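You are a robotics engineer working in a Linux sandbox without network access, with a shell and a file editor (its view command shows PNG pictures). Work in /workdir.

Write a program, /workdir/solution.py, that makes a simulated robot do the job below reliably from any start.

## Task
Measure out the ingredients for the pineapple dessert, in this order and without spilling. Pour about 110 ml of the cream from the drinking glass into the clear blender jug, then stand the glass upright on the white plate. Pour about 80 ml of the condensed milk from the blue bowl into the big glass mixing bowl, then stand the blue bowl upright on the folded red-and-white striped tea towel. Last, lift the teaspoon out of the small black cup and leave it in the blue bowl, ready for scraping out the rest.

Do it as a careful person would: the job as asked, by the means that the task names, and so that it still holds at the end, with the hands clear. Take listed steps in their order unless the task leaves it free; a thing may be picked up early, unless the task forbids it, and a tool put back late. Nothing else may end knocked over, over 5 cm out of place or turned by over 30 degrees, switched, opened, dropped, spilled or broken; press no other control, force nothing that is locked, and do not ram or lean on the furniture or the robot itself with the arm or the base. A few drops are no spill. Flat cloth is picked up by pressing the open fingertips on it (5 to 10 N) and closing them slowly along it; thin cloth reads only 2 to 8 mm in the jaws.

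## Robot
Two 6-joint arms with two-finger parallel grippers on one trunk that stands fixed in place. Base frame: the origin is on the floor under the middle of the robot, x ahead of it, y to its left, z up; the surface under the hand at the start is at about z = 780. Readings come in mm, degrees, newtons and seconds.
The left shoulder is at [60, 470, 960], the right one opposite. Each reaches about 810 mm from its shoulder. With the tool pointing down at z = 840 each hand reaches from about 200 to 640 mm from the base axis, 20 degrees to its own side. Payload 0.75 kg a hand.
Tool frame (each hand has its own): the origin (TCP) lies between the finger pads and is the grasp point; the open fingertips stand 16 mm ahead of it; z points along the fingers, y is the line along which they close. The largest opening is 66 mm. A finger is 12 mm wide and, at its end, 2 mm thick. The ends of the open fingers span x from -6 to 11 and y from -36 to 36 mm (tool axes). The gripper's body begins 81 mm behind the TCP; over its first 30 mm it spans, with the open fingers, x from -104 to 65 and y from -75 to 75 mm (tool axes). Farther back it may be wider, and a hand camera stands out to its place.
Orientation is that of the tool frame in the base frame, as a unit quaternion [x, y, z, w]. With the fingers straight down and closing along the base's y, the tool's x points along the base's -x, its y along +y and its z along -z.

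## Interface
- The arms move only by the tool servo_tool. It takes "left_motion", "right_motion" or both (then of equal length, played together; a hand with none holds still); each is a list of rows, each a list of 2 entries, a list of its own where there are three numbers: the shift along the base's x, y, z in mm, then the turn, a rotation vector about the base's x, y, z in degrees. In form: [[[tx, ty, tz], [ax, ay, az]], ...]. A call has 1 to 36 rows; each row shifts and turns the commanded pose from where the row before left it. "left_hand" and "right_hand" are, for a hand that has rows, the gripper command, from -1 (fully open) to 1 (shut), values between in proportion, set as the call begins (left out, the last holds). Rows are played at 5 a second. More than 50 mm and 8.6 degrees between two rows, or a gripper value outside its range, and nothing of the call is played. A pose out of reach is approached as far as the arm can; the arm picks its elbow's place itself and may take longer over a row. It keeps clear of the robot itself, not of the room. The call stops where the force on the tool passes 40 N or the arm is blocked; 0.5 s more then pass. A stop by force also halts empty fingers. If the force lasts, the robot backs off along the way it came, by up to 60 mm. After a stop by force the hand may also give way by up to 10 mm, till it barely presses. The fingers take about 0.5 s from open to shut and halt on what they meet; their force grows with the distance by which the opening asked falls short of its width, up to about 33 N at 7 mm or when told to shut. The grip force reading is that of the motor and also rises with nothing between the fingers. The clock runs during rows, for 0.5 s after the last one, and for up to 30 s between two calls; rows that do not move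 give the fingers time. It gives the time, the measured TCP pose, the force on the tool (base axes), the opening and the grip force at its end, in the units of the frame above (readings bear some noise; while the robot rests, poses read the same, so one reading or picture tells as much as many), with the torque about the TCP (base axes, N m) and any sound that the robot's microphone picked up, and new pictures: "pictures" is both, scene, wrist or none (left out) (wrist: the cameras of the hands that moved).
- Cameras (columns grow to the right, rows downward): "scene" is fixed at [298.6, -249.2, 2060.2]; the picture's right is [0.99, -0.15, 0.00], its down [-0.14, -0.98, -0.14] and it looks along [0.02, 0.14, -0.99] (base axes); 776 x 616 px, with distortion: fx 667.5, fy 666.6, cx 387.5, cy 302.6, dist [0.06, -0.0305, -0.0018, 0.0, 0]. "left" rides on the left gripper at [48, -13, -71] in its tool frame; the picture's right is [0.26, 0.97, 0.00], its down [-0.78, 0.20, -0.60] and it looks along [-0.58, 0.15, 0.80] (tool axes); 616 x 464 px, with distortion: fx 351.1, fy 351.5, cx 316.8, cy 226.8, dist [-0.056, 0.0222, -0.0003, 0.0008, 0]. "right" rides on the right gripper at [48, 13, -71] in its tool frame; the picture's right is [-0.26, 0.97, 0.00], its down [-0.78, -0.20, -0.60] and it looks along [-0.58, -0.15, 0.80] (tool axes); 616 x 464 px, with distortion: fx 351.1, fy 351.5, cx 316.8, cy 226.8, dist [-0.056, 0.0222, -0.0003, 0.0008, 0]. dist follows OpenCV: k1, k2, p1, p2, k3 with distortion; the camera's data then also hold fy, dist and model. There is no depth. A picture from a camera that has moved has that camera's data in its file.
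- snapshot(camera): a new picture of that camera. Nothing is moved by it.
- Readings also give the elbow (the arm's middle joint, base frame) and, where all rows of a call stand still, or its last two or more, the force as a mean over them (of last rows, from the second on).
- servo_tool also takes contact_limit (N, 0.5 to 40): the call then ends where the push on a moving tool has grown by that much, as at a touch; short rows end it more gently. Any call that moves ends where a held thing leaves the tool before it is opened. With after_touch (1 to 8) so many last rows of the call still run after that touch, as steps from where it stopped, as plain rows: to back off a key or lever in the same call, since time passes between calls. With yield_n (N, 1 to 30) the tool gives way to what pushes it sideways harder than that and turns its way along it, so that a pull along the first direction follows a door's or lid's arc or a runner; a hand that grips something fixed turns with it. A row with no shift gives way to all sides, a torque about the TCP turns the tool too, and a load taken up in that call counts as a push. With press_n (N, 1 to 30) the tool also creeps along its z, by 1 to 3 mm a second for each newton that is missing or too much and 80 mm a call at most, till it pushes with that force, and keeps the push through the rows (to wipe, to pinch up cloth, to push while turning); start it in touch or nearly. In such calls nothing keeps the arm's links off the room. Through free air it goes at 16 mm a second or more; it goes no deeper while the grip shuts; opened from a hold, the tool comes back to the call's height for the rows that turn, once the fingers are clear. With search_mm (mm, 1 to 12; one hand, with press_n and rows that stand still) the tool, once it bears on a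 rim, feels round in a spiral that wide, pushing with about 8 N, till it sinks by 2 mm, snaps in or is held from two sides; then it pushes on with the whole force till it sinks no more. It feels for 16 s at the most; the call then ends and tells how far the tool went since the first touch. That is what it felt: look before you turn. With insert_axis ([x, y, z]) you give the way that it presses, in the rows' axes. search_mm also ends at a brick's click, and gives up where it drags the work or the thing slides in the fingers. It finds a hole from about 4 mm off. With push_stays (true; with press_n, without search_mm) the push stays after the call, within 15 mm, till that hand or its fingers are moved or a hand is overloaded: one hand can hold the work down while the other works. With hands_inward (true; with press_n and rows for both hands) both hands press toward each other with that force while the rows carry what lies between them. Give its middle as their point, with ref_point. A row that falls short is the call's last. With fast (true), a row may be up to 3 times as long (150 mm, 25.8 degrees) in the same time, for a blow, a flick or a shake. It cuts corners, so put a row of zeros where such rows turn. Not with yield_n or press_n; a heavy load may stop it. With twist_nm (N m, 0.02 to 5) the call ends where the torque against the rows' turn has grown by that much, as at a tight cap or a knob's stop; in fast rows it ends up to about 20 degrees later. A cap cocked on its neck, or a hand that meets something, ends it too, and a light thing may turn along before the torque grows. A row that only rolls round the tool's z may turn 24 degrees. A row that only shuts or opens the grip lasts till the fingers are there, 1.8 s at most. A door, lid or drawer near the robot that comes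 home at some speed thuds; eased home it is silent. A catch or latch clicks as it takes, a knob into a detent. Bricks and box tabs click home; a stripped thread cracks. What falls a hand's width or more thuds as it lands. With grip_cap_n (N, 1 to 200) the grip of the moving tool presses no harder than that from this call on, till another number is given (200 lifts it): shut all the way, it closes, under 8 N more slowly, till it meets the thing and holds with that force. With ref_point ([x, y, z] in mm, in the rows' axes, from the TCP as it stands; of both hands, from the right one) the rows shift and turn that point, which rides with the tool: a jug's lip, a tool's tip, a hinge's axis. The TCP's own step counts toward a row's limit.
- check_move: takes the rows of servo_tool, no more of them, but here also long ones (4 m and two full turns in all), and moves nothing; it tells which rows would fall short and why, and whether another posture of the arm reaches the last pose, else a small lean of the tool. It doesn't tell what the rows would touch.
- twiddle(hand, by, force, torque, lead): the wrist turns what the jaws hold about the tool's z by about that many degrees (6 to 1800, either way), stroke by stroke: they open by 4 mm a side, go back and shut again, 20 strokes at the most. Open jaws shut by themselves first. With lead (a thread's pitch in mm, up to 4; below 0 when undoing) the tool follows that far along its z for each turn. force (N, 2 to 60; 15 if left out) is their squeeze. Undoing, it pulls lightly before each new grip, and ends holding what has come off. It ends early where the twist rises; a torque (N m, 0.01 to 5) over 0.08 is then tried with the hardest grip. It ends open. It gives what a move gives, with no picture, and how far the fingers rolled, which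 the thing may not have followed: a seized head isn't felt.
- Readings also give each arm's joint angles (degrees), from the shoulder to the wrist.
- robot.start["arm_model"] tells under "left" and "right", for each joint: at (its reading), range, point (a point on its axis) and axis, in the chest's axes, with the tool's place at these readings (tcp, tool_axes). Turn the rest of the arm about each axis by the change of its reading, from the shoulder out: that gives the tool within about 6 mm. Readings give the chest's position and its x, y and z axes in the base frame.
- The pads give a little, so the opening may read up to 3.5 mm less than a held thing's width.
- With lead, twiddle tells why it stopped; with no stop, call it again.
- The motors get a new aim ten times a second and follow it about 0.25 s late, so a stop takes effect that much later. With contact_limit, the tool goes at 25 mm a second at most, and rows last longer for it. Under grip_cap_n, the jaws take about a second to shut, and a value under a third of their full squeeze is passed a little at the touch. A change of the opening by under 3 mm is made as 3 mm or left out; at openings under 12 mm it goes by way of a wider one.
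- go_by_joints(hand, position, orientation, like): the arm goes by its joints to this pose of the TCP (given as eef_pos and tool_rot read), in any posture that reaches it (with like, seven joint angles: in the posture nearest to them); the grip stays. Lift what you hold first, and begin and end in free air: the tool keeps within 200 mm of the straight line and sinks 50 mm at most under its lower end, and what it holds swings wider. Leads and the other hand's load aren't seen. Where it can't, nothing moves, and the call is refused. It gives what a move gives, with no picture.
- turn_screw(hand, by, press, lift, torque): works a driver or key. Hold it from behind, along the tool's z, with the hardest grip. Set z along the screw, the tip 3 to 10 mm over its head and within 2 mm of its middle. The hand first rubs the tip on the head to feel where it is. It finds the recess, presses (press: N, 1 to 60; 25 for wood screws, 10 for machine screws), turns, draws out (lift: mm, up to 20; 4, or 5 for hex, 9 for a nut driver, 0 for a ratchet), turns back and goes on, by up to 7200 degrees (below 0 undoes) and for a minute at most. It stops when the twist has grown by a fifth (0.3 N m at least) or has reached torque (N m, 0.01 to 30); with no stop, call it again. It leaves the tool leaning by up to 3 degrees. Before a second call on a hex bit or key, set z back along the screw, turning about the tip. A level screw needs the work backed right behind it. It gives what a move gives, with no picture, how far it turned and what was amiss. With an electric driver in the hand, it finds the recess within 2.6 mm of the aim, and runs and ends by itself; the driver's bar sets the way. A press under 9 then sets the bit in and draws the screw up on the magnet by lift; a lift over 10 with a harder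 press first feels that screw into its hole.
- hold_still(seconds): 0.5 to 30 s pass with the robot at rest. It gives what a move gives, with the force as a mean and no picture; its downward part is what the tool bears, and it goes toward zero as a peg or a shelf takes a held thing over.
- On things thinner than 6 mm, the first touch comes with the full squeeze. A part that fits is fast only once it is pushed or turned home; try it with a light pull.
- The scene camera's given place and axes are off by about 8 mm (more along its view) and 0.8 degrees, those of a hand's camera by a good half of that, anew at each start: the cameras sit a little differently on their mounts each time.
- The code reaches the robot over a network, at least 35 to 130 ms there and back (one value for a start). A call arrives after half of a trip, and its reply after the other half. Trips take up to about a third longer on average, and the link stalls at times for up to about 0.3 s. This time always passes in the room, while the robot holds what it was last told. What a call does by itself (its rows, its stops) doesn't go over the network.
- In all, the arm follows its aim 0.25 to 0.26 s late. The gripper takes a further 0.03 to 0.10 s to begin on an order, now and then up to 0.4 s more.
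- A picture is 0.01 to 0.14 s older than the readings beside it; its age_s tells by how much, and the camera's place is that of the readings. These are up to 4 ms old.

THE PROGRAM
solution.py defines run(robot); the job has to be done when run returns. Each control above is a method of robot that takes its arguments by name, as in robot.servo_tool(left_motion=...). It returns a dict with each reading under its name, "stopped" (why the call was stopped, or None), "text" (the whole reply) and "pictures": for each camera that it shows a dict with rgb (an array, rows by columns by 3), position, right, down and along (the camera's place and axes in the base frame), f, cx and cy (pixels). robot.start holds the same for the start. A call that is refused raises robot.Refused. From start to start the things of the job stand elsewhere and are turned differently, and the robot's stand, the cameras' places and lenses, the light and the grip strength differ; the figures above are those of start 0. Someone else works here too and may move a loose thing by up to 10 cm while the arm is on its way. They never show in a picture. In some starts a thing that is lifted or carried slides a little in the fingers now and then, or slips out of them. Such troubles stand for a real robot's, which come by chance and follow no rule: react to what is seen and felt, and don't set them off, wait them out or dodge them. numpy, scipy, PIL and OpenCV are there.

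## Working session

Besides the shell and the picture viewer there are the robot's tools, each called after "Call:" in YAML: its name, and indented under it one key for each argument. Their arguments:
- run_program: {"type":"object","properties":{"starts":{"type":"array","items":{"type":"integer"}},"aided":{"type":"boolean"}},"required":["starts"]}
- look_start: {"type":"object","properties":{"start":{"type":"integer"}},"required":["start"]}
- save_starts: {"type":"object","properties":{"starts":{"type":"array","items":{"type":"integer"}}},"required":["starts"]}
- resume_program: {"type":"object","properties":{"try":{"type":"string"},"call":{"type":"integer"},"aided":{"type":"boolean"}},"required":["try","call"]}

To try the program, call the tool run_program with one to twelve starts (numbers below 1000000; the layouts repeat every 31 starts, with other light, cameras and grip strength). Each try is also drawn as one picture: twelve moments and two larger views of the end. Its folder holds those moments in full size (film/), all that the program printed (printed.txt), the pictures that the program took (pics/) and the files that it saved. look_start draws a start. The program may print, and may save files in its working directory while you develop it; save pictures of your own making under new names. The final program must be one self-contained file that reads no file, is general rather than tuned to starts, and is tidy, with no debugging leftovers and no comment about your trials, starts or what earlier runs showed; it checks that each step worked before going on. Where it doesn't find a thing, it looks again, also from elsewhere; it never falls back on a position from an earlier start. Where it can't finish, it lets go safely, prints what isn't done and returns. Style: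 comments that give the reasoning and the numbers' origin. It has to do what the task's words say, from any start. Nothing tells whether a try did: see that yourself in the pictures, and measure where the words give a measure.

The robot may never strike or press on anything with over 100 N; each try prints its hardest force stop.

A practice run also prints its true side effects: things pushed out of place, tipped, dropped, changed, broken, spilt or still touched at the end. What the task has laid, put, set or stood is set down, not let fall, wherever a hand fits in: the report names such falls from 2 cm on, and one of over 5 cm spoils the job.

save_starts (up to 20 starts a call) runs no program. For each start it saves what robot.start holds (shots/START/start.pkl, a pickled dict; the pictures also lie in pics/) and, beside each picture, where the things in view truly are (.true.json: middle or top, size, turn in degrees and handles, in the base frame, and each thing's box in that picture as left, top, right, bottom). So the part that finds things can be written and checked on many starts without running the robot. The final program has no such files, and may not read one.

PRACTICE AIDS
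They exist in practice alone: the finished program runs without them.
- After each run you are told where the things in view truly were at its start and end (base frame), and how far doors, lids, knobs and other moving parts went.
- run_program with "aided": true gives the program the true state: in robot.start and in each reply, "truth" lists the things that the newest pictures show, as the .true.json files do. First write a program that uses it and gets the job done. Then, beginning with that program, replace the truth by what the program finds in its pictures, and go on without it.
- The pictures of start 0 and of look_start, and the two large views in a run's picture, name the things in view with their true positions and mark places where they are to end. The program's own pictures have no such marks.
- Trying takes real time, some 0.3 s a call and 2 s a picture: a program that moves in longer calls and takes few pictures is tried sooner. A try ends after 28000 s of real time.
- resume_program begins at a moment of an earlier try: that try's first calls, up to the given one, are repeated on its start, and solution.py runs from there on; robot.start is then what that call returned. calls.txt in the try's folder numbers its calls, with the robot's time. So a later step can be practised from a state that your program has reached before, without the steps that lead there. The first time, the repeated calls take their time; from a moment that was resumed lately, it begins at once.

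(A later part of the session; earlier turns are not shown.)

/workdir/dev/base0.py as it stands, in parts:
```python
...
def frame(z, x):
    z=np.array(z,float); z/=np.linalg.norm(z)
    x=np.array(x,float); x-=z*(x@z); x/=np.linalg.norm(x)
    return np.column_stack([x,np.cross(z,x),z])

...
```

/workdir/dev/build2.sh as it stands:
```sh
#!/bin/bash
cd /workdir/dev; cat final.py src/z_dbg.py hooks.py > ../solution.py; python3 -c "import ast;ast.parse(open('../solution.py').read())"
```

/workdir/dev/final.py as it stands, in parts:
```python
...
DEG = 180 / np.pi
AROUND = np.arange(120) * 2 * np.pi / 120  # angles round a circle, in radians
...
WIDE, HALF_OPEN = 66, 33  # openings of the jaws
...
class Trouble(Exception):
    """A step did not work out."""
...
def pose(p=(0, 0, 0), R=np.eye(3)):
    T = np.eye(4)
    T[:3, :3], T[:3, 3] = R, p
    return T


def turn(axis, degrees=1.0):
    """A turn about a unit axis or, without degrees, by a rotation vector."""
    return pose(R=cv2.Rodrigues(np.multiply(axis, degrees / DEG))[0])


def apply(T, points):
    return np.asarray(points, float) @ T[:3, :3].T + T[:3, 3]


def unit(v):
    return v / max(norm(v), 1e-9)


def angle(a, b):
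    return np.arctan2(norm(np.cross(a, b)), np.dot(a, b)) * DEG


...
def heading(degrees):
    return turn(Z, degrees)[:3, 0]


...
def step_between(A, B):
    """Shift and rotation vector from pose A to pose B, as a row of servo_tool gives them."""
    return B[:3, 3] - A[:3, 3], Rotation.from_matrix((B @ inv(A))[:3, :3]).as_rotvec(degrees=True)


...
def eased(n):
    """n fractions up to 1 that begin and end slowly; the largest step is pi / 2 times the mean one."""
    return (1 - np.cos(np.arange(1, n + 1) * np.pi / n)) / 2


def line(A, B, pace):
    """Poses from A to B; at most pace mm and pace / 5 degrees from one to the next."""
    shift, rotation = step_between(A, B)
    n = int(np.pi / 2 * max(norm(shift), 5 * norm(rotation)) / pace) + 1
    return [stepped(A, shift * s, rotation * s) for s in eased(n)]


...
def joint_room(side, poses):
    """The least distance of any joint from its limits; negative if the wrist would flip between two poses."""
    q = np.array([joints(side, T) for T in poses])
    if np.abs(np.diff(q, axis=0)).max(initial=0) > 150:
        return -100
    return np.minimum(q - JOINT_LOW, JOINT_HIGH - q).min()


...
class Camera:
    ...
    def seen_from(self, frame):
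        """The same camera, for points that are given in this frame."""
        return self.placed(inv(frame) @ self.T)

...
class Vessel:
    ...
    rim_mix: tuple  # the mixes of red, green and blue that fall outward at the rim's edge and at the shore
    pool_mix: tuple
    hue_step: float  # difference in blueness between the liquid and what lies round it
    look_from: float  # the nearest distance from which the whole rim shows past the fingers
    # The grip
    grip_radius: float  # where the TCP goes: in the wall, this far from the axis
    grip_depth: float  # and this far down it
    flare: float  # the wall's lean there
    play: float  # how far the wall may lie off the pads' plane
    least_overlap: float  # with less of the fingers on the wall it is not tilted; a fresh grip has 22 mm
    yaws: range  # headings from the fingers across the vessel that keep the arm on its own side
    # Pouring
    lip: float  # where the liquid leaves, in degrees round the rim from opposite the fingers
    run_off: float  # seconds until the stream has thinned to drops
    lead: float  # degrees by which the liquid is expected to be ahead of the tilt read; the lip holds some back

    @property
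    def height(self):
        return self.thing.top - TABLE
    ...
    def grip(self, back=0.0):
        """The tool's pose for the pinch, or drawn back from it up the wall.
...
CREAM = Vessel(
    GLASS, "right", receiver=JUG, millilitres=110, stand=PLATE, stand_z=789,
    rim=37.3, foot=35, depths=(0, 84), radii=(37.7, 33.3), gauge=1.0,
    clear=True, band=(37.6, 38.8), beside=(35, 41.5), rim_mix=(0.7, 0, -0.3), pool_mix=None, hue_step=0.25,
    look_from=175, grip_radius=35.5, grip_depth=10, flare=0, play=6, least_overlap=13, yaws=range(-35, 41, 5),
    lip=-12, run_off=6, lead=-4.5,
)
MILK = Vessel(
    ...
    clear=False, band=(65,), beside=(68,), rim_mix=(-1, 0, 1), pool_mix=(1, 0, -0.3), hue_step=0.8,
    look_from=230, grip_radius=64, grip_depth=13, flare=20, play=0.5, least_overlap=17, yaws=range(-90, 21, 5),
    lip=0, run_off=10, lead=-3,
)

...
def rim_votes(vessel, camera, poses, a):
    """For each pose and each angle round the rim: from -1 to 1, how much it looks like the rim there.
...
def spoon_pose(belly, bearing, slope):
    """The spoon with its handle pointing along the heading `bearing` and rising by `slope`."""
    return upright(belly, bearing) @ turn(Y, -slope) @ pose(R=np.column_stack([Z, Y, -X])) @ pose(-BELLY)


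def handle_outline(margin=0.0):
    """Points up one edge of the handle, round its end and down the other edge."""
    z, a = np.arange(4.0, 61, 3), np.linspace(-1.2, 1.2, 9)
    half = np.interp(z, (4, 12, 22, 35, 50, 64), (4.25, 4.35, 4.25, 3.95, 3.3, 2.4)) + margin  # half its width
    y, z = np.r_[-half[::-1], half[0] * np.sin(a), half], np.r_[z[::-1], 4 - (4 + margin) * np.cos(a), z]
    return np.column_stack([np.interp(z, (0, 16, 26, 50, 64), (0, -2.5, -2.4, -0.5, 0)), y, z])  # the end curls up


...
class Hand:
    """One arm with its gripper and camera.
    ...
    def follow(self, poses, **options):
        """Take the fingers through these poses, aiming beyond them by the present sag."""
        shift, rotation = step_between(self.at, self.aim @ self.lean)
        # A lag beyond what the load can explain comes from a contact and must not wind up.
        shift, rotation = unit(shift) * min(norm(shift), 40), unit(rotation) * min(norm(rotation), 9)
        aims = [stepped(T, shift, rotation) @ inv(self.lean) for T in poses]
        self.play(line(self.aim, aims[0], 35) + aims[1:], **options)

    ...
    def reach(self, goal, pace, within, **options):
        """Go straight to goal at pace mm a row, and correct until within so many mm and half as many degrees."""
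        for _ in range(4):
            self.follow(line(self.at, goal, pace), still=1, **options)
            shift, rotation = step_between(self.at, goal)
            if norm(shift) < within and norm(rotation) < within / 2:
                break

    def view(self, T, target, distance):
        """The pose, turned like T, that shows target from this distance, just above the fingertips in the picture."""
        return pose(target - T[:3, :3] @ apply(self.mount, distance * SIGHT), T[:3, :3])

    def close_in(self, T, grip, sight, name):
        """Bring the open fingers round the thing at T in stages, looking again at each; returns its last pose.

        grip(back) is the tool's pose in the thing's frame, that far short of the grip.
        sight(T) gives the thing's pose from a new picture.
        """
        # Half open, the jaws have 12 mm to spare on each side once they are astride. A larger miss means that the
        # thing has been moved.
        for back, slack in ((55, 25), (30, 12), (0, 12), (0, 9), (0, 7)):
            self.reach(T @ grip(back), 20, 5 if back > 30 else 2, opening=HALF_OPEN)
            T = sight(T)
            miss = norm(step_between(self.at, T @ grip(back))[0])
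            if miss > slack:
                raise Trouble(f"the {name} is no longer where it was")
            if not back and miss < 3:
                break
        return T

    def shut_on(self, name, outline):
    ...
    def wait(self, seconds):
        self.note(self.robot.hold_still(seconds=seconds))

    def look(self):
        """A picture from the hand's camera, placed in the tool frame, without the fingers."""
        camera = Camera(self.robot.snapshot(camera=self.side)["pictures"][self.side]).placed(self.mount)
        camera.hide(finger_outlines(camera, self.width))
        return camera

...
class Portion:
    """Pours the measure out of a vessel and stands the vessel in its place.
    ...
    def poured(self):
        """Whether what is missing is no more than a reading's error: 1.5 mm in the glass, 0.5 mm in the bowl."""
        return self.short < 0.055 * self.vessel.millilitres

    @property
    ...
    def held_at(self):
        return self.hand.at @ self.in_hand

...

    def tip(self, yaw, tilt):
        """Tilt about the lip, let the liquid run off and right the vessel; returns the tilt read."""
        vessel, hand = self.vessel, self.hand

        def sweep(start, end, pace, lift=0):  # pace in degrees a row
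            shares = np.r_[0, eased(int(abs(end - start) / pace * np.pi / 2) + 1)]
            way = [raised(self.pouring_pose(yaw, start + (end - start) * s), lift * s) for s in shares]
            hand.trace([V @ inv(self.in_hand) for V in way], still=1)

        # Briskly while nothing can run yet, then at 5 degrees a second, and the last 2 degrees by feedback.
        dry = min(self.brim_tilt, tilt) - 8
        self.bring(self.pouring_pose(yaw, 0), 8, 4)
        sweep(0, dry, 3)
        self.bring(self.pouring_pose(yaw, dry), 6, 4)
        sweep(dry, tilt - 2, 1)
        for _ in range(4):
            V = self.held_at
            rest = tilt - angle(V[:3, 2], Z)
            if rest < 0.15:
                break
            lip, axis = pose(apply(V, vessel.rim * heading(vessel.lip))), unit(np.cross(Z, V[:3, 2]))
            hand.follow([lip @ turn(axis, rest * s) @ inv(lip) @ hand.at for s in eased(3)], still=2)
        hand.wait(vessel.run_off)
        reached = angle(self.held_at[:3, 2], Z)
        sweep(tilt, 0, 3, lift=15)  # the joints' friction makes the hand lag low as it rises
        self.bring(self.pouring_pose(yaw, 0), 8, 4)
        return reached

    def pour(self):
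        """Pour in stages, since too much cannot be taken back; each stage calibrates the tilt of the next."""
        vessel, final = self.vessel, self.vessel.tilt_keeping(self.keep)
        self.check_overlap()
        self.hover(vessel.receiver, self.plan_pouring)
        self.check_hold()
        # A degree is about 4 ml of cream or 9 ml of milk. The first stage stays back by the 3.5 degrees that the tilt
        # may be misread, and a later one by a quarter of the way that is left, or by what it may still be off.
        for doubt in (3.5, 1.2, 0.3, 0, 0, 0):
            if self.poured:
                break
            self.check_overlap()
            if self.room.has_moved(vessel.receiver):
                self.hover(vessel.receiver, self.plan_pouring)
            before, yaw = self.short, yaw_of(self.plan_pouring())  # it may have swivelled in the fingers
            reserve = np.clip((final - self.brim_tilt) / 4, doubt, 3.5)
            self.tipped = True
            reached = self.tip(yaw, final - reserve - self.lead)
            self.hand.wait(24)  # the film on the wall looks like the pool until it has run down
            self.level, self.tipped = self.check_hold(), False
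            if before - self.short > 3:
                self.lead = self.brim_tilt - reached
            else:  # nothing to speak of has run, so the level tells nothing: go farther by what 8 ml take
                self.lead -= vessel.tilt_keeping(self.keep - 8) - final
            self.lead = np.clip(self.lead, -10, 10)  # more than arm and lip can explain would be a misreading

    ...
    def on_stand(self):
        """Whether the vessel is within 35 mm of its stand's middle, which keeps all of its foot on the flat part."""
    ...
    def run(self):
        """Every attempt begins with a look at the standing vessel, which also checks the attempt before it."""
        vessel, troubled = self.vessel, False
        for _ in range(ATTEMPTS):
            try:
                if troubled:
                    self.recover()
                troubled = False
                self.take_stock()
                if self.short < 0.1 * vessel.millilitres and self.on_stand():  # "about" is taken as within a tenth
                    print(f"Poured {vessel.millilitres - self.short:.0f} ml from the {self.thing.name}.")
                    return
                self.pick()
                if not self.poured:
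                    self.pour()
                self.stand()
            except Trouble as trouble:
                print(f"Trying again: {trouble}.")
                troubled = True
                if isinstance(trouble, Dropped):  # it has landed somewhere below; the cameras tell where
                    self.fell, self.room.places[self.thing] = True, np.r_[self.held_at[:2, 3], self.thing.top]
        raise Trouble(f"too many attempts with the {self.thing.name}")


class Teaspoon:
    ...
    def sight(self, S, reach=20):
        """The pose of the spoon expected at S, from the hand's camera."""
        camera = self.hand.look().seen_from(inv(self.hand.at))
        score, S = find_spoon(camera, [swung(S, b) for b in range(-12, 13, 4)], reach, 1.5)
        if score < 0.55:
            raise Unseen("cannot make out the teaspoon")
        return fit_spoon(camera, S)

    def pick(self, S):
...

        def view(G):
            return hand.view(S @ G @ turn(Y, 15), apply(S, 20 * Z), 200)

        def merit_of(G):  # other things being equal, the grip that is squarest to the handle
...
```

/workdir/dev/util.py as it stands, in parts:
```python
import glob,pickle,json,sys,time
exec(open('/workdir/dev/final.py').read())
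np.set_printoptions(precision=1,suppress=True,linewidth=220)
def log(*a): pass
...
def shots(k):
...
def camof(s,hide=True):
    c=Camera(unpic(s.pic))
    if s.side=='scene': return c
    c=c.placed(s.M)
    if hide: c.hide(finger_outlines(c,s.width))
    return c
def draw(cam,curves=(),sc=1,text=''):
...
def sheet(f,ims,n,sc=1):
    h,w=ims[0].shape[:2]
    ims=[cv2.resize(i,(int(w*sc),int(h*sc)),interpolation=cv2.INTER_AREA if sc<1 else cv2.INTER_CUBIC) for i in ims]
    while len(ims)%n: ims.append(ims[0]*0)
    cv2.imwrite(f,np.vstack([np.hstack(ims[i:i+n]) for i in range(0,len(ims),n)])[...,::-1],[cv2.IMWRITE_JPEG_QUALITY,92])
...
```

```bash
cd /workdir/dev; cat > t32.py <<'EOF'
from util import *
S=shots('024_start76'); ims=[]
for s in S:
    if s.i in (216,218,228,230) :
        cam=camof(s,False).seen_from(inv(s.T))
        n=[a for n,a in s.notes if n=='spoon'][-1]
        d=n[2]/DEG; Sp=spoon_pose(np.zeros(3),np.arctan2(d[1],d[0])*DEG,40); Sp[:3,3]=n[1]
        ims.append(draw(cam,[apply(Sp,handle_outline())],1.5,'#%d'%s.i))
sheet('s.jpg',ims,2)
EOF
python3 t32.py; grep -h "spoon " ../runs/02[34]*/printed.txt | grep -v best | head -120 | awk '{print}' | cut -c1-80 | head -110
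```

```text
#264 spoon 0.97 [580.8 129.3 870.2] [-11.3  42.4  36.8]
#266 spoon 1.00 [578.  125.8 873.7] [-10.7  42.6  36.8]
#268 spoon 1.00 [578.  124.8 877.7] [-10.9  42.5  36.8]
#270 spoon 1.00 [577.8 122.8 879.7] [-10.9  42.5  36.8]
#274 spoon 0.98 [578.  122.5 879.9] [-11.   42.5  36.8]
#338 spoon 1.00 [574.6 185.  865.3] [-14.3  41.5  36.8]
#340 spoon 1.00 [573.7 178.  861. ] [-14.2  41.5  36.8]
#342 spoon 1.00 [572.3 174.4 864.7] [-14.   41.6  36.8]
#347 spoon 1.00 [572.1 171.  869.3] [-13.9  41.6  36.8]
#349 spoon 1.00 [572.3 172.  870.1] [-14.1  41.6  36.8]
#208 spoon 1.00 [579.  170.5 885.9] [-9.4 42.9 36.8]
#210 spoon 1.00 [577.8 171.4 891.8] [-8.9 43.  36.8]
#212 spoon 1.00 [578.1 171.8 890.6] [-9.  42.9 36.8]
#214 spoon 1.00 [578.8 173.  886.7] [-9.  43.  36.8]
#219 spoon 1.00 [579.  173.9 886.7] [-9.1 42.9 36.8]
#221 spoon 1.00 [579.1 173.8 886.6] [-9.  43.  36.8]
#295 spoon 1.00 [576.8 176.8 878.9] [-10.3  42.7  36.8]
#297 spoon 1.00 [578.  175.8 884.6] [-10.5  42.6  36.8]
#299 spoon 1.00 [578.4 174.8 884.9] [-10.4  42.6  36.8]
#301 spoon 1.00 [579.  174.  883.6] [-10.5  42.6  36.8]
#229 spoon 1.00 [582.1 182.8 876.4] [-12.6  42.1  36.8]
#231 spoon 1.00 [578.7 175.5 874.8] [-12.2  42.2  36.8]
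#233 spoon 1.00 [577.4 172.5 877.3] [-12.   42.2  36.8]
#235 spoon 1.00 [576.1 169.7 877.4] [-11.8  42.3  36.8]
#237 spoon 1.00 [576.2 169.6 878.2] [-11.8  42.3  36.8]
#242 spoon 1.00 [574.6 124.1 874.1] [-8.8 43.  36.8]
#244 spoon 1.00 [577.3 127.4 882.1] [-9.7 42.8 36.8]
#247 spoon 1.00 [578.6 127.  883.6] [-9.6 42.8 36.8]
#250 spoon 0.99 [579.7 126.  883.8] [-9.8 42.8 36.8]
#235 spoon 1.00 [577.5 156.4 881. ] [-10.6  42.6  36.8]
#238 spoon 1.00 [579.  189.4 881. ] [-13.6  41.7  36.8]
#240 spoon 1.00 [579.2 176.8 868. ] [-10.4  42.7  36.8]
#242 spoon 1.00 [569.  170.5 853.3] [-12.7  42.   36.8]
#245 spoon 1.00 [565.3 171.8 853.1] [-12.   42.2  36.8]
#249 spoon 1.00 [567.  170.  863.2] [-12.2  42.1  36.8]
#254 spoon 1.00 [572.3 169.9 868. ] [-9.2 42.9 36.8]
#226 spoon 1.00 [580.2 175.3 881. ] [-10.6  42.6  36.8]
#229 spoon 1.00 [581.7 172.3 881. ] [-4.6 43.7 36.8]
#231 spoon 1.00 [581.6 175.6 886. ] [-3.1 43.8 36.8]
#234 spoon 1.00 [582.1 175.6 889.5] [-3.  43.8 36.8]
#236 spoon 1.00 [580.1 176.4 888.7] [-6.1 43.5 36.8]
#241 spoon 1.00 [580.  178.3 886.8] [-6.4 43.4 36.8]
#232 spoon 1.00 [581.2 127.2 881. ] [-10.6  42.6  36.8]
#235 spoon 1.00 [575.2 131.7 881. ] [-7.6 43.2 36.8]
#237 spoon 1.00 [580.9 128.9 871.9] [-3.5 43.7 36.8]
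#239 spoon 1.00 [578.6 127.  876.7] [-6.6 43.4 36.8]
#241 spoon 1.00 [582.2 126.  879. ] [-3.6 43.7 36.8]
#248 spoon 1.00 [579.6 122.3 881. ] [-10.6  42.6  36.8]
#251 spoon 0.96 [579.6 129.8 881. ] [-10.6  42.6  36.8]
#253 spoon 1.00 [579.9 125.8 867.6] [-10.1  42.7  36.8]
#255 spoon 1.00 [579.2 123.8 871.6] [-10.6  42.6  36.8]
#257 spoon 0.98 [575.  123.9 875.5] [-13.3  41.8  36.8]
#262 spoon 0.99 [576.9 123.2 877.1] [-10.9  42.5  36.8]
#265 spoon 0.98 [574.9 123.  877.7] [-13.7  41.7  36.8]
#364 spoon 0.78 [568.4 108.5 881. ] [-13.6  41.7  36.8]
#367 spoon 0.94 [577.4 135.5 881. ] [-16.4  40.7  36.8]
#369 spoon 0.97 [575.5 123.9 865.9] [-19.6  39.3  36.8]
#372 spoon 1.00 [571.8 118.4 856.5] [-14.3  41.5  36.8]
#374 spoon 0.99 [568.  117.6 861.7] [-16.6  40.6  36.8]
#379 spoon 0.98 [568.8 119.7 866.8] [-16.7  40.6  36.8]
#233 spoon 1.00 [579.4 185.3 881. ] [-10.6  42.6  36.8]
#236 spoon 1.00 [577.9 171.8 881. ] [-4.6 43.7 36.8]
#238 spoon 1.00 [578.9 174.1 884. ] [-5.6 43.5 36.8]
#241 spoon 1.00 [581.4 176.2 887.5] [-3.5 43.8 36.8]
#246 spoon 1.00 [579.4 176.6 886.7] [-6.6 43.4 36.8]
#206 spoon 1.00 [578.5 164.8 881. ] [-10.6  42.6  36.8]
#209 spoon 1.00 [578.5 181.3 881. ] [-7.6 43.2 36.8]
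#211 spoon 1.00 [580.9 175.6 876.1] [-5.1 43.6 36.8]
#213 spoon 1.00 [576.9 176.1 879.2] [-7.8 43.2 36.8]
#218 spoon 1.00 [576.5 171.2 881.2] [-7.9 43.2 36.8]
#223 spoon 1.00 [578.6 173.3 880.8] [-5.1 43.6 36.8]
#225 spoon 1.00 [575.6 173.  881.2] [-8.  43.2 36.8]
#213 spoon 0.93 [575.8 124.2 881. ] [-13.6  41.7  36.8]
#216 spoon 0.99 [602.8  98.7 881. ] [-13.6  41.7  36.8]
#218 spoon 0.76 [588.8 110.9 877.6] [-5.9 43.5 36.8]
Trying again: the teaspoon is no longer where it was.
#225 spoon 0.93 [578.9 122.9 881. ] [-10.6  42.6  36.8]
#228 spoon 0.96 [598.4 101.9 881. ] [-19.2  39.4  36.8]
#230 spoon 0.90 [578.5 124.2 877.9] [-9.4 42.9 36.8]
Trying again: the teaspoon is no longer where it was.
#237 spoon 0.94 [577.4 127.5 881. ] [-10.6  42.6  36.8]
#240 spoon 0.98 [598.4 102.  881. ] [-19.2  39.4  36.8]
#242 spoon 0.98 [578.8 125.5 877.2] [-8.2 43.1 36.8]
Trying again: the teaspoon is no longer where it was.
#249 spoon 0.92 [579.1 123.9 881. ] [-10.6  42.6  36.8]
#252 spoon 1.00 [598.6 101.4 881. ] [-19.2  39.4  36.8]
#254 spoon 0.85 [579.9 121.8 878.1] [-10.7  42.6  36.8]
Trying again: the teaspoon is no longer where it was.
#261 spoon 0.94 [579.1 123.7 881. ] [-10.6  42.6  36.8]
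#264 spoon 0.99 [601.6  98.2 881. ] [-16.4  40.7  36.8]
#266 spoon 0.57 [590.6  96.4 878.3] [-6.6 43.4 36.8]
#269 spoon 0.84 [576.5 118.6 874.5] [-12.   42.2  36.8]
Trying again: the teaspoon is no longer where it was.
#277 spoon 0.92 [579.  123.8 881. ] [-10.6  42.6  36.8]
#280 spoon 1.00 [598.5 101.3 881. ] [-19.2  39.4  36.8]
#282 spoon 0.95 [578.  124.8 877.4] [-9.4 42.9 36.8]
Trying again: the teaspoon is no longer where it was.
#290 spoon 0.94 [579.  123.7 881. ] [-10.6  42.6  36.8]
#293 spoon 0.97 [601.5  98.2 881. ] [-16.4  40.7  36.8]
#295 spoon 0.81 [583.2 113.7 880.4] [-9.8 42.8 36.8]
Trying again: the teaspoon is no longer where it was.
#302 spoon 0.93 [575.9 124.6 881. ] [-13.6  41.7  36.8]
#305 spoon 1.00 [599.9 102.1 881. ] [-16.4  40.7  36.8]
#307 spoon 0.84 [581.3 124.  877.9] [-5.2 43.6 36.8]
Trying again: the teaspoon is no longer where it was.
Not done: leaving the teaspoon in the blue bowl.
#248 spoon 1.00 [578.9 176.  881. ] [-10.6  42.6  36.8]
#251 spoon 1.00 [574.4 182.  881. ] [-10.6  42.6  36.8]
#253 spoon 1.00 [578.7 175.9 870.6] [-8.3 43.1 36.8]
#258 spoon 1.00 [580.3 176.6 874.4] [-5.5 43.5 36.8]
```

View /workdir/dev/s.jpg

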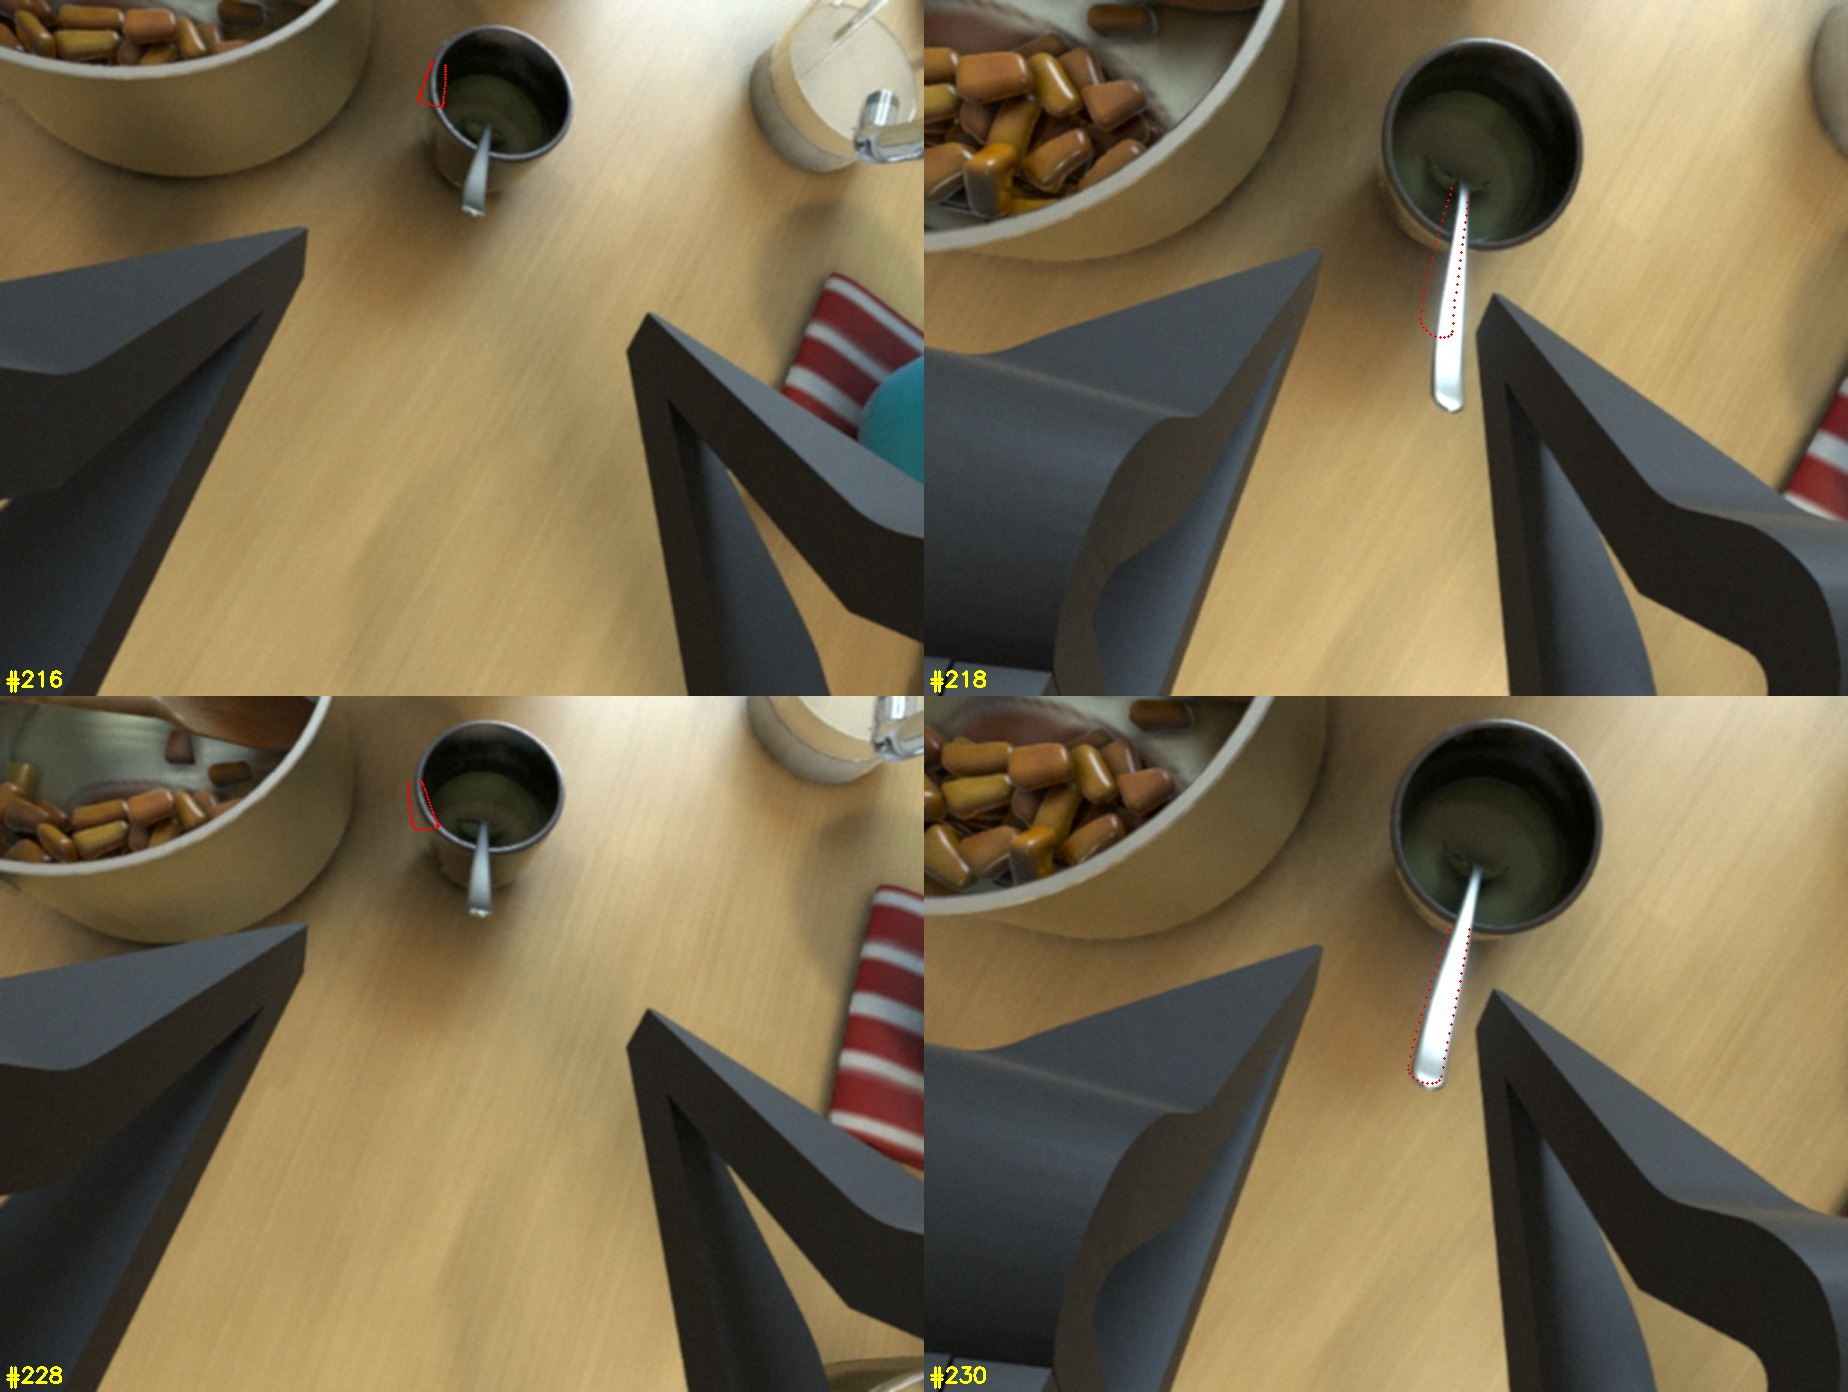

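```bash
cd /workdir/dev; cat > t33.py <<'EOF'
from util import *
S0=shots('024_start76')[0]
M=[s.M for s in shots('024_start76') if s.side=='left'][0]
class H: mount=M
for y in (124,175):
  for b in (95,104,112):
    S=spoon_pose(np.zeros(3),b,40); S[:3,3]=(579,y,881)
    for pitch,roll in ((20,0),(30,0),(20,10),(20,-10)):
        G=pose((-2,0,17))@turn(Z,roll)@turn(Y,-pitch)
        row=[]
        for d in (200,170):
          for off in (15,5,0,-10):
            T=Hand.view(H,S@G@turn(Y,off),apply(S,20*Z),d)
            los=unit(apply(S,20*Z)-apply(T,M[:3,3]))
            row.append('%d/%d: %.0f deg room %.0f'%(d,off,angle(los,S[:3,2]),joint_room('left',[T])))
        print(y,b,pitch,roll,'grip room %.0f back %.0f'%(joint_room('left',[S@G]),joint_room('left',[S@G@pose(-55*Z)])),' | '.join(row))
EOF
python3 t33.py
```

```text
124 95 20 0 grip room 13 back 16 200/15: 26 deg room 29 | 200/5: 36 deg room 16 | 200/0: 41 deg room 6 | 200/-10: 50 deg room -21 | 170/15: 26 deg room 30 | 170/5: 36 deg room 20 | 170/0: 41 deg room 13 | 170/-10: 50 deg room -21
124 95 30 0 grip room -3 back -3 200/15: 36 deg room 16 | 200/5: 45 deg room -11 | 200/0: 50 deg room -21 | 200/-10: 60 deg room -21 | 170/15: 36 deg room 20 | 170/5: 45 deg room 2 | 170/0: 50 deg room -21 | 170/-10: 60 deg room -21
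124 95 20 10 grip room 19 back 23 200/15: 26 deg room 32 | 200/5: 36 deg room 24 | 200/0: 41 deg room 18 | 200/-10: 50 deg room 0 | 170/15: 26 deg room 31 | 170/5: 36 deg room 26 | 170/0: 41 deg room 22 | 170/-10: 50 deg room 8
124 95 20 -10 grip room 6 back 8 200/15: 26 deg room 26 | 200/5: 36 deg room 7 | 200/0: 41 deg room -14 | 200/-10: 50 deg room -21 | 170/15: 26 deg room 29 | 170/5: 36 deg room 14 | 170/0: 41 deg room 2 | 170/-10: 50 deg room -21
124 104 20 0 grip room 19 back 24 200/15: 26 deg room 38 | 200/5: 36 deg room 26 | 200/0: 41 deg room 17 | 200/-10: 50 deg room -21 | 170/15: 26 deg room 35 | 170/5: 36 deg room 29 | 170/0: 41 deg room 22 | 170/-10: 50 deg room -3
124 104 30 0 grip room 4 back 5 200/15: 36 deg room 26 | 200/5: 45 deg room 4 | 200/0: 50 deg room -21 | 200/-10: 60 deg room -21 | 170/15: 36 deg room 29 | 170/5: 45 deg room 12 | 170/0: 50 deg room -3 | 170/-10: 60 deg room -21
124 104 20 10 grip room 22 back 29 200/15: 26 deg room 39 | 200/5: 36 deg room 32 | 200/0: 41 deg room 25 | 200/-10: 50 deg room 6 | 170/15: 26 deg room 36 | 170/5: 36 deg room 34 | 170/0: 41 deg room 28 | 170/-10: 50 deg room 13
124 104 20 -10 grip room 15 back 18 200/15: 26 deg room 36 | 200/5: 36 deg room 21 | 200/0: 41 deg room 8 | 200/-10: 50 deg room -21 | 170/15: 26 deg room 34 | 170/5: 36 deg room 25 | 170/0: 41 deg room 15 | 170/-10: 50 deg room -21
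124 112 20 0 grip room 22 back 29 200/15: 26 deg room 33 | 200/5: 36 deg room 33 | 200/0: 41 deg room 24 | 200/-10: 50 deg room -9 | 170/15: 26 deg room 30 | 170/5: 36 deg room 35 | 170/0: 41 deg room 27 | 170/-10: 50 deg room 4
124 112 30 0 grip room 8 back 10 200/15: 36 deg room 33 | 200/5: 45 deg room 12 | 200/0: 50 deg room -9 | 200/-10: 60 deg room -21 | 170/15: 36 deg room 35 | 170/5: 45 deg room 18 | 170/0: 50 deg room 4 | 170/-10: 60 deg room -21
124 112 20 10 grip room 24 back 32 200/15: 26 deg room 31 | 200/5: 36 deg room 38 | 200/0: 41 deg room 30 | 200/-10: 50 deg room 10 | 170/15: 26 deg room 28 | 170/5: 36 deg room 35 | 170/0: 41 deg room 33 | 170/-10: 50 deg room 16
124 112 20 -10 grip room 20 back 25 200/15: 26 deg room 35 | 200/5: 36 deg room 29 | 200/0: 41 deg room 18 | 200/-10: 50 deg room -21 | 170/15: 26 deg room 31 | 170/5: 36 deg room 32 | 170/0: 41 deg room 22 | 170/-10: 50 deg room -13
175 95 20 0 grip room 23 back 26 200/15: 26 deg room 34 | 200/5: 36 deg room 24 | 200/0: 41 deg room 17 | 200/-10: 50 deg room -4 | 170/15: 26 deg room 33 | 170/5: 36 deg room 28 | 170/0: 41 deg room 22 | 170/-10: 50 deg room 7
175 95 30 0 grip room 15 back 14 200/15: 36 deg room 24 | 200/5: 45 deg room 9 | 200/0: 50 deg room -4 | 200/-10: 60 deg room -21 | 170/15: 36 deg room 28 | 170/5: 45 deg room 16 | 170/0: 50 deg room 7 | 170/-10: 60 deg room -21
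175 95 20 10 grip room 25 back 32 200/15: 26 deg room 36 | 200/5: 36 deg room 31 | 200/0: 41 deg room 27 | 200/-10: 50 deg room 16 | 170/15: 26 deg room 34 | 170/5: 36 deg room 33 | 170/0: 41 deg room 30 | 170/-10: 50 deg room 21
175 95 20 -10 grip room 19 back 19 200/15: 26 deg room 31 | 200/5: 36 deg room 17 | 200/0: 41 deg room 6 | 200/-10: 50 deg room -21 | 170/15: 26 deg room 32 | 170/5: 36 deg room 22 | 170/0: 41 deg room 14 | 170/-10: 50 deg room -21
175 104 20 0 grip room 25 back 32 200/15: 26 deg room 40 | 200/5: 36 deg room 33 | 200/0: 41 deg room 26 | 200/-10: 50 deg room 6 | 170/15: 26 deg room 38 | 170/5: 36 deg room 36 | 170/0: 41 deg room 30 | 170/-10: 50 deg room 14
175 104 30 0 grip room 19 back 19 200/15: 36 deg room 33 | 200/5: 45 deg room 17 | 200/0: 50 deg room 6 | 200/-10: 60 deg room -21 | 170/15: 36 deg room 36 | 170/5: 45 deg room 23 | 170/0: 50 deg room 14 | 170/-10: 60 deg room -21
175 104 20 10 grip room 27 back 35 200/15: 26 deg room 42 | 200/5: 36 deg room 39 | 200/0: 41 deg room 34 | 200/-10: 50 deg room 20 | 170/15: 26 deg room 39 | 170/5: 36 deg room 39 | 170/0: 41 deg room 36 | 170/-10: 50 deg room 25
175 104 20 -10 grip room 23 back 27 200/15: 26 deg room 39 | 200/5: 36 deg room 28 | 200/0: 41 deg room 18 | 200/-10: 50 deg room -21 | 170/15: 26 deg room 37 | 170/5: 36 deg room 32 | 170/0: 41 deg room 24 | 170/-10: 50 deg room 1
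175 112 20 0 grip room 27 back 35 200/15: 26 deg room 36 | 200/5: 36 deg room 40 | 200/0: 41 deg room 32 | 200/-10: 50 deg room 11 | 170/15: 26 deg room 32 | 170/5: 36 deg room 39 | 170/0: 41 deg room 36 | 170/-10: 50 deg room 19
175 112 30 0 grip room 22 back 23 200/15: 36 deg room 40 | 200/5: 45 deg room 23 | 200/0: 50 deg room 11 | 200/-10: 60 deg room -21 | 170/15: 36 deg room 39 | 170/5: 45 deg room 28 | 170/0: 50 deg room 19 | 170/-10: 60 deg room -21
175 112 20 10 grip room 29 back 35 200/15: 26 deg room 34 | 200/5: 36 deg room 39 | 200/0: 41 deg room 38 | 200/-10: 50 deg room 23 | 170/15: 26 deg room 31 | 170/5: 36 deg room 35 | 170/0: 41 deg room 39 | 170/-10: 50 deg room 28
175 112 20 -10 grip room 26 back 32 200/15: 26 deg room 37 | 200/5: 36 deg room 36 | 200/0: 41 deg room 26 | 200/-10: 50 deg room -3 | 170/15: 26 deg room 34 | 170/5: 36 deg room 37 | 170/0: 41 deg room 31 | 170/-10: 50 deg room 9
```

```bash
cd /workdir/dev; cp final.py old/final_v1.py; python3 - <<'EOF'
s=open('final.py').read()
def rep(a,b):
    global s
    assert s.count(a)==1,(s.count(a),a)
    s=s.replace(a,b)
rep('''    play: float  # how far the wall may lie off the pads' plane
''','''    play: float  # how far the wall may lie off the pads' plane
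    hinge: tuple  # the line through the TCP, in the tool's axes, that it can rock about; None if it sits firmly
''')
rep('''    look_from=175, grip_radius=35.5, grip_depth=10, flare=0, play=6, least_overlap=13, yaws=range(-35, 41, 5),
    lip=-12, run_off=6, lead=-4.5,
''','''    look_from=175, grip_radius=35.5, grip_depth=10, flare=0, play=6, hinge=(0.6, 0, 0.8), least_overlap=13,
    yaws=range(-35, 41, 5), lip=-12, run_off=6, lead=-3,
''')
rep('''    look_from=230, grip_radius=64, grip_depth=13, flare=20, play=0.5, least_overlap=17, yaws=range(-90, 21, 5),
    lip=0, run_off=10, lead=-3,
''','''    look_from=230, grip_radius=64, grip_depth=13, flare=20, play=0.5, hinge=None, least_overlap=17,
    yaws=range(-90, 21, 5), lip=0, run_off=10, lead=-3,
''')
rep('''        # Half open, the jaws have 12 mm to spare on each side once they are astride. A larger miss means that the
        # thing has been moved.
        for back, slack in ((55, 25), (30, 12), (0, 12), (0, 9), (0, 7)):
            self.reach(T @ grip(back), 20, 5 if back > 30 else 2, opening=HALF_OPEN)
            T = sight(T)
            miss = norm(step_between(self.at, T @ grip(back))[0])
            if miss > slack:
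                raise Trouble(f"the {name} is no longer where it was")
            if not back and miss < 3:
                break
        return T
''','''        # Half open, the jaws have 12 mm to spare on each side once they are astride. A stage is repeated while the
        # miss is more than enough; one beyond the slack, which shrinks with each look, means that the thing has moved.
        for back, enough, slack in ((55, 18, 35), (30, 12, 12), (0, 3, 12)):
            for share in (1, 0.8, 0.6):
                self.reach(T @ grip(back), 20, 5 if back > 30 else 2, opening=HALF_OPEN)
                T = sight(T)
                miss = norm(step_between(self.at, T @ grip(back))[0])
                if miss > share * slack:
                    raise Trouble(f"the {name} is no longer where it was")
                if miss < enough:
                    break
        return T
''')
rep('''        """Whether what is missing is no more than a reading's error: 1.5 mm in the glass, 0.5 mm in the bowl."""
        return self.short < 0.055 * self.vessel.millilitres
''','''        """Whether what is missing is less than a further stage may be off: 2 degrees of the glass, 0.7 of the bowl."""
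        return self.short < 0.075 * self.vessel.millilitres
''')
rep('''    def tip(self, yaw, tilt):
''','''    def rocked(self):
        """The tilted vessel's pose in the tool frame.

        Flat pads bear on the glass's tight curve along little more than a line. Its weight rocks it back about that
        line, by up to 10 degrees or 40 ml, and the rim shows how far.
        """
        vessel = self.vessel
        if vessel.hinge is None:
            return self.in_hand
        poses = np.array([turn(vessel.hinge, degrees) @ self.in_hand for degrees in np.arange(-14, 4, 0.25)])
        votes = rim_votes(vessel, self.hand.look(), poses, AROUND)
        score = ndimage.gaussian_filter1d(np.nanmean(votes, 1), 2)
        return poses[score.argmax()] if score.max() > 0.3 else self.in_hand  # in doubt, too little is poured

    def tip(self, yaw, tilt):
''')
rep('''        for _ in range(4):
            V = self.held_at
            rest = tilt - angle(V[:3, 2], Z)
            if rest < 0.15:
                break
            lip, axis = pose(apply(V, vessel.rim * heading(vessel.lip))), unit(np.cross(Z, V[:3, 2]))
            hand.follow([lip @ turn(axis, rest * s) @ inv(lip) @ hand.at for s in eased(3)], still=2)
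        hand.wait(vessel.run_off)
        reached = angle(self.held_at[:3, 2], Z)
''','''        for _ in range(4):
            in_hand = self.rocked()
            V = hand.at @ in_hand
            rest = tilt - angle(V[:3, 2], Z)
            if rest < 0.15:
                break
            lip, axis = pose(apply(V, vessel.rim * heading(vessel.lip))), unit(np.cross(Z, V[:3, 2]))
            shares = eased(max(3, int(rest * np.pi / 2)))
            hand.follow([lip @ turn(axis, rest * s) @ inv(lip) @ hand.at for s in shares], still=2)
        hand.wait(vessel.run_off)
        reached = angle((hand.at @ in_hand)[:3, 2], Z)
''')
rep('''            if before - self.short > 3:
                self.lead = self.brim_tilt - reached
''','''            if before - self.short > 3:  # a lag may be a slide's and not come again: make up 2 degrees at a time
                self.lead = max(self.brim_tilt - reached, self.lead - 2)
''')
rep('''                if self.short < 0.1 * vessel.millilitres and self.on_stand():  # "about" is taken as within a tenth
''','''                if self.short < vessel.millilitres / 8 and self.on_stand():  # "about" is taken as within an eighth
''')
rep('''        def view(G):
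            return hand.view(S @ G @ turn(Y, 15), apply(S, 20 * Z), 200)
''','''        def view(G):  # as steep as the grip: seen more nearly end-on, the handle looks like a piece of the cup's rim
            return hand.view(S @ G, apply(S, 20 * Z), 170)
''')
open('final.py','w').write(s)
EOF
awk 'length>120' final.py
cat >> hooks.py <<'EOF'
def _wrap2():
    ro=Portion.rocked
    def rocked(s):
        T=ro(s)
        if s.vessel.hinge is not None: log('rock',step_between(s.in_hand,T)[1]@np.array(s.vessel.hinge),'tilt',angle((s.hand.at@T)[:3,2],Z),'SAME' if T is s.in_hand else '')
        return T
    Portion.rocked=rocked
_wrap2()
EOF
./build2.sh; cat > t34.py <<'EOF'
from util import *
A=np.arange(-14,4,0.25)
for j,k in enumerate(sys.argv[1:]):
    S=shots(k); print('==',k)
    for s in S:
        for n,a in s.notes:
            if n=='tilted' and a[0] in(0,):
                at,ih=a[1],a[2]; cam=camof(s)
                poses=np.array([turn(np.array([.6,0,.8]),x)@ih for x in A])
                sc=ndimage.gaussian_filter1d(np.nanmean(rim_votes(CREAM,cam,poses,AROUND),1),2)
                print(s.i,' '.join('%4.0f'%(100*x) for x in sc[::4]))
EOF
python3 t34.py 025_start81 025_start82 025_start70 025_start72
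```

```text
== 025_start81
46   13   19   37   40   51   55   52   50   40   12   -9  -28  -35  -23  -14  -19  -20  -20
69  -13  -25  -35  -33  -23  -27  -37  -13   30   45   55   69   69   65   59   41   13  -17
== 025_start82
60   -6    9   24   28   30   43   46   32   21   25   21   10   -4  -15  -17  -12   -7   -5
87  -60  -56  -42  -12   28   55   67   76   79   76   70   69   66   45   12  -14  -34  -41
== 025_start70
55   -3   -7   -3   -4    1    3   -6   -2   24   43   61   63   62   62   46   16  -10  -14
76   26   42   49   42   45   46   55   54   52   50   47   33   12   -2   -8   -9  -13  -19
102   22   40   58   57   55   64   59   54   59   53   33    7  -10  -19  -18  -15  -14   -8
132  -15   -8   17   47   60   65   77   85   89   87   83   75   43    7  -17  -24  -24  -25
162    3   -8  -34  -43  -42  -45  -39  -13   42   82   88   93   91   83   70   58   42   23
== 025_start72
54  -21  -30  -43  -47  -42  -34  -17    9   27   33   43   59   69   68   65   56   39   23
80  -21  -22  -26  -30  -31  -27  -16    2   21   32   38   61   76   78   72   64   39   22
```

```bash
cd /workdir/dev; cat > t34.py <<'EOF'
from util import *
A=np.arange(-18,8,0.25)
for j,k in enumerate(sys.argv[1:]):
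    S=shots(k); print('==',k); R=[]
    for s in S:
        for n,a in s.notes:
            if n=='tilted' and a[0]>=0:
                at,ih=a[1],a[2]; cam=camof(s); g=s.truth['drinking glass']
                poses=np.array([turn(np.array([.6,0,.8]),x)@ih for x in A])
                raw=np.nanmean(rim_votes(CREAM,cam,poses,AROUND),1); row=[]
                for sg in (2,4,6,8,12):
                    sc=ndimage.gaussian_filter1d(raw,sg); row.append(angle((at@poses[sc.argmax()])[:3,2],Z)-g['tilt'])
                R.append(row); print(s.i,np.array(row),'%.2f'%ndimage.gaussian_filter1d(raw,6).max())
    print('sd',np.std(R,0).round(2).tolist())
EOF
python3 t34.py 025_start81 025_start82 025_start70 025_start72
```

```text
== 025_start81
46 [-1.2 -0.8 -0.8 -1.  -1.2] 0.50
48 [-1.1 -0.7 -0.9 -0.9 -1.3] 0.50
50 [-1.2 -0.8 -0.8 -1.  -1.2] 0.55
69 [-1.1 -0.9 -0.7 -0.7 -0.9] 0.64
71 [-1.2 -0.8 -0.8 -0.8 -1. ] 0.68
73 [-1.5 -0.6 -0.6 -0.8 -0.8] 0.77
sd [0.13, 0.09, 0.09, 0.11, 0.18]
== 025_start82
60 [-2.  -2.2 -2.2 -2.2 -1.8] 0.37
62 [-1.9 -2.1 -2.4 -2.1 -1.9] 0.38
64 [-1.7 -2.  -2.  -2.  -1.5] 0.39
87 [-1.1 -1.1 -0.6 -0.4 -0.4] 0.74
89 [-0.8 -0.8 -0.6 -0.4 -0.2] 0.74
91 [-0.8 -0.8 -0.6 -0.3 -0.1] 0.75
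sd [0.52, 0.62, 0.8, 0.87, 0.77]
== 025_start70
55 [0.6 1.5 1.5 1.5 1.2] 0.59
57 [1.1 1.5 1.5 1.5 1.3] 0.64
59 [2.8 2.2 1.9 1.7 1.5] 0.63
76 [0.6 0.8 1.1 0.8 0.2] 0.52
78 [0.6 1.  1.  0.6 0.1] 0.52
80 [0.7 0.9 0.7 0.3 0. ] 0.51
102 [1. 1. 1. 1. 1.] 0.59
104 [0.8 0.8 0.6 0.8 0.8] 0.58
106 [1.  0.7 0.5 0.7 1. ] 0.59
132 [2.1 2.1 2.1 1.9 1.7] 0.84
134 [2.3 2.3 2.3 1.9 1.7] 0.83
136 [2.5 2.5 2.3 2.1 1.7] 0.84
162 [2.4 2.6 2.6 3.  3.2] 0.86
164 [2.4 2.6 2.6 2.8 3.2] 0.86
166 [2.6 2.4 2.4 2.8 3. ] 0.86
sd [0.85, 0.71, 0.73, 0.83, 1.0]
== 025_start72
54 [-0.8 -0.1 -0.1 -0.1  0.1] 0.63
56 [-0.8 -0.3 -0.3 -0.1 -0.1] 0.64
58 [-0.7 -0.5 -0.5 -0.5 -0.3] 0.65
80 [-0.3 -0.1 -0.1 -0.1 -0.1] 0.70
82 [-0.3 -0.1 -0.1 -0.1 -0.1] 0.71
84 [-0.3 -0.3 -0.3 -0.3 -0.1] 0.71
sd [0.22, 0.16, 0.16, 0.16, 0.12]
```

```bash
cd /workdir/dev; sed -i 's/np.arange(-14, 4, 0.25)\])/np.arange(-16, 6, 0.25)])/; s/score = ndimage.gaussian_filter1d(np.nanmean(votes, 1), 2)/score = ndimage.gaussian_filter1d(np.nanmean(votes, 1), 4)  # evens out its flat top/' final.py; grep -n "np.nanmean(votes" final.py; ./build2.sh
```

```text
1323:        score = ndimage.gaussian_filter1d(np.nanmean(votes, 1), 4)  # evens out its flat top
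```

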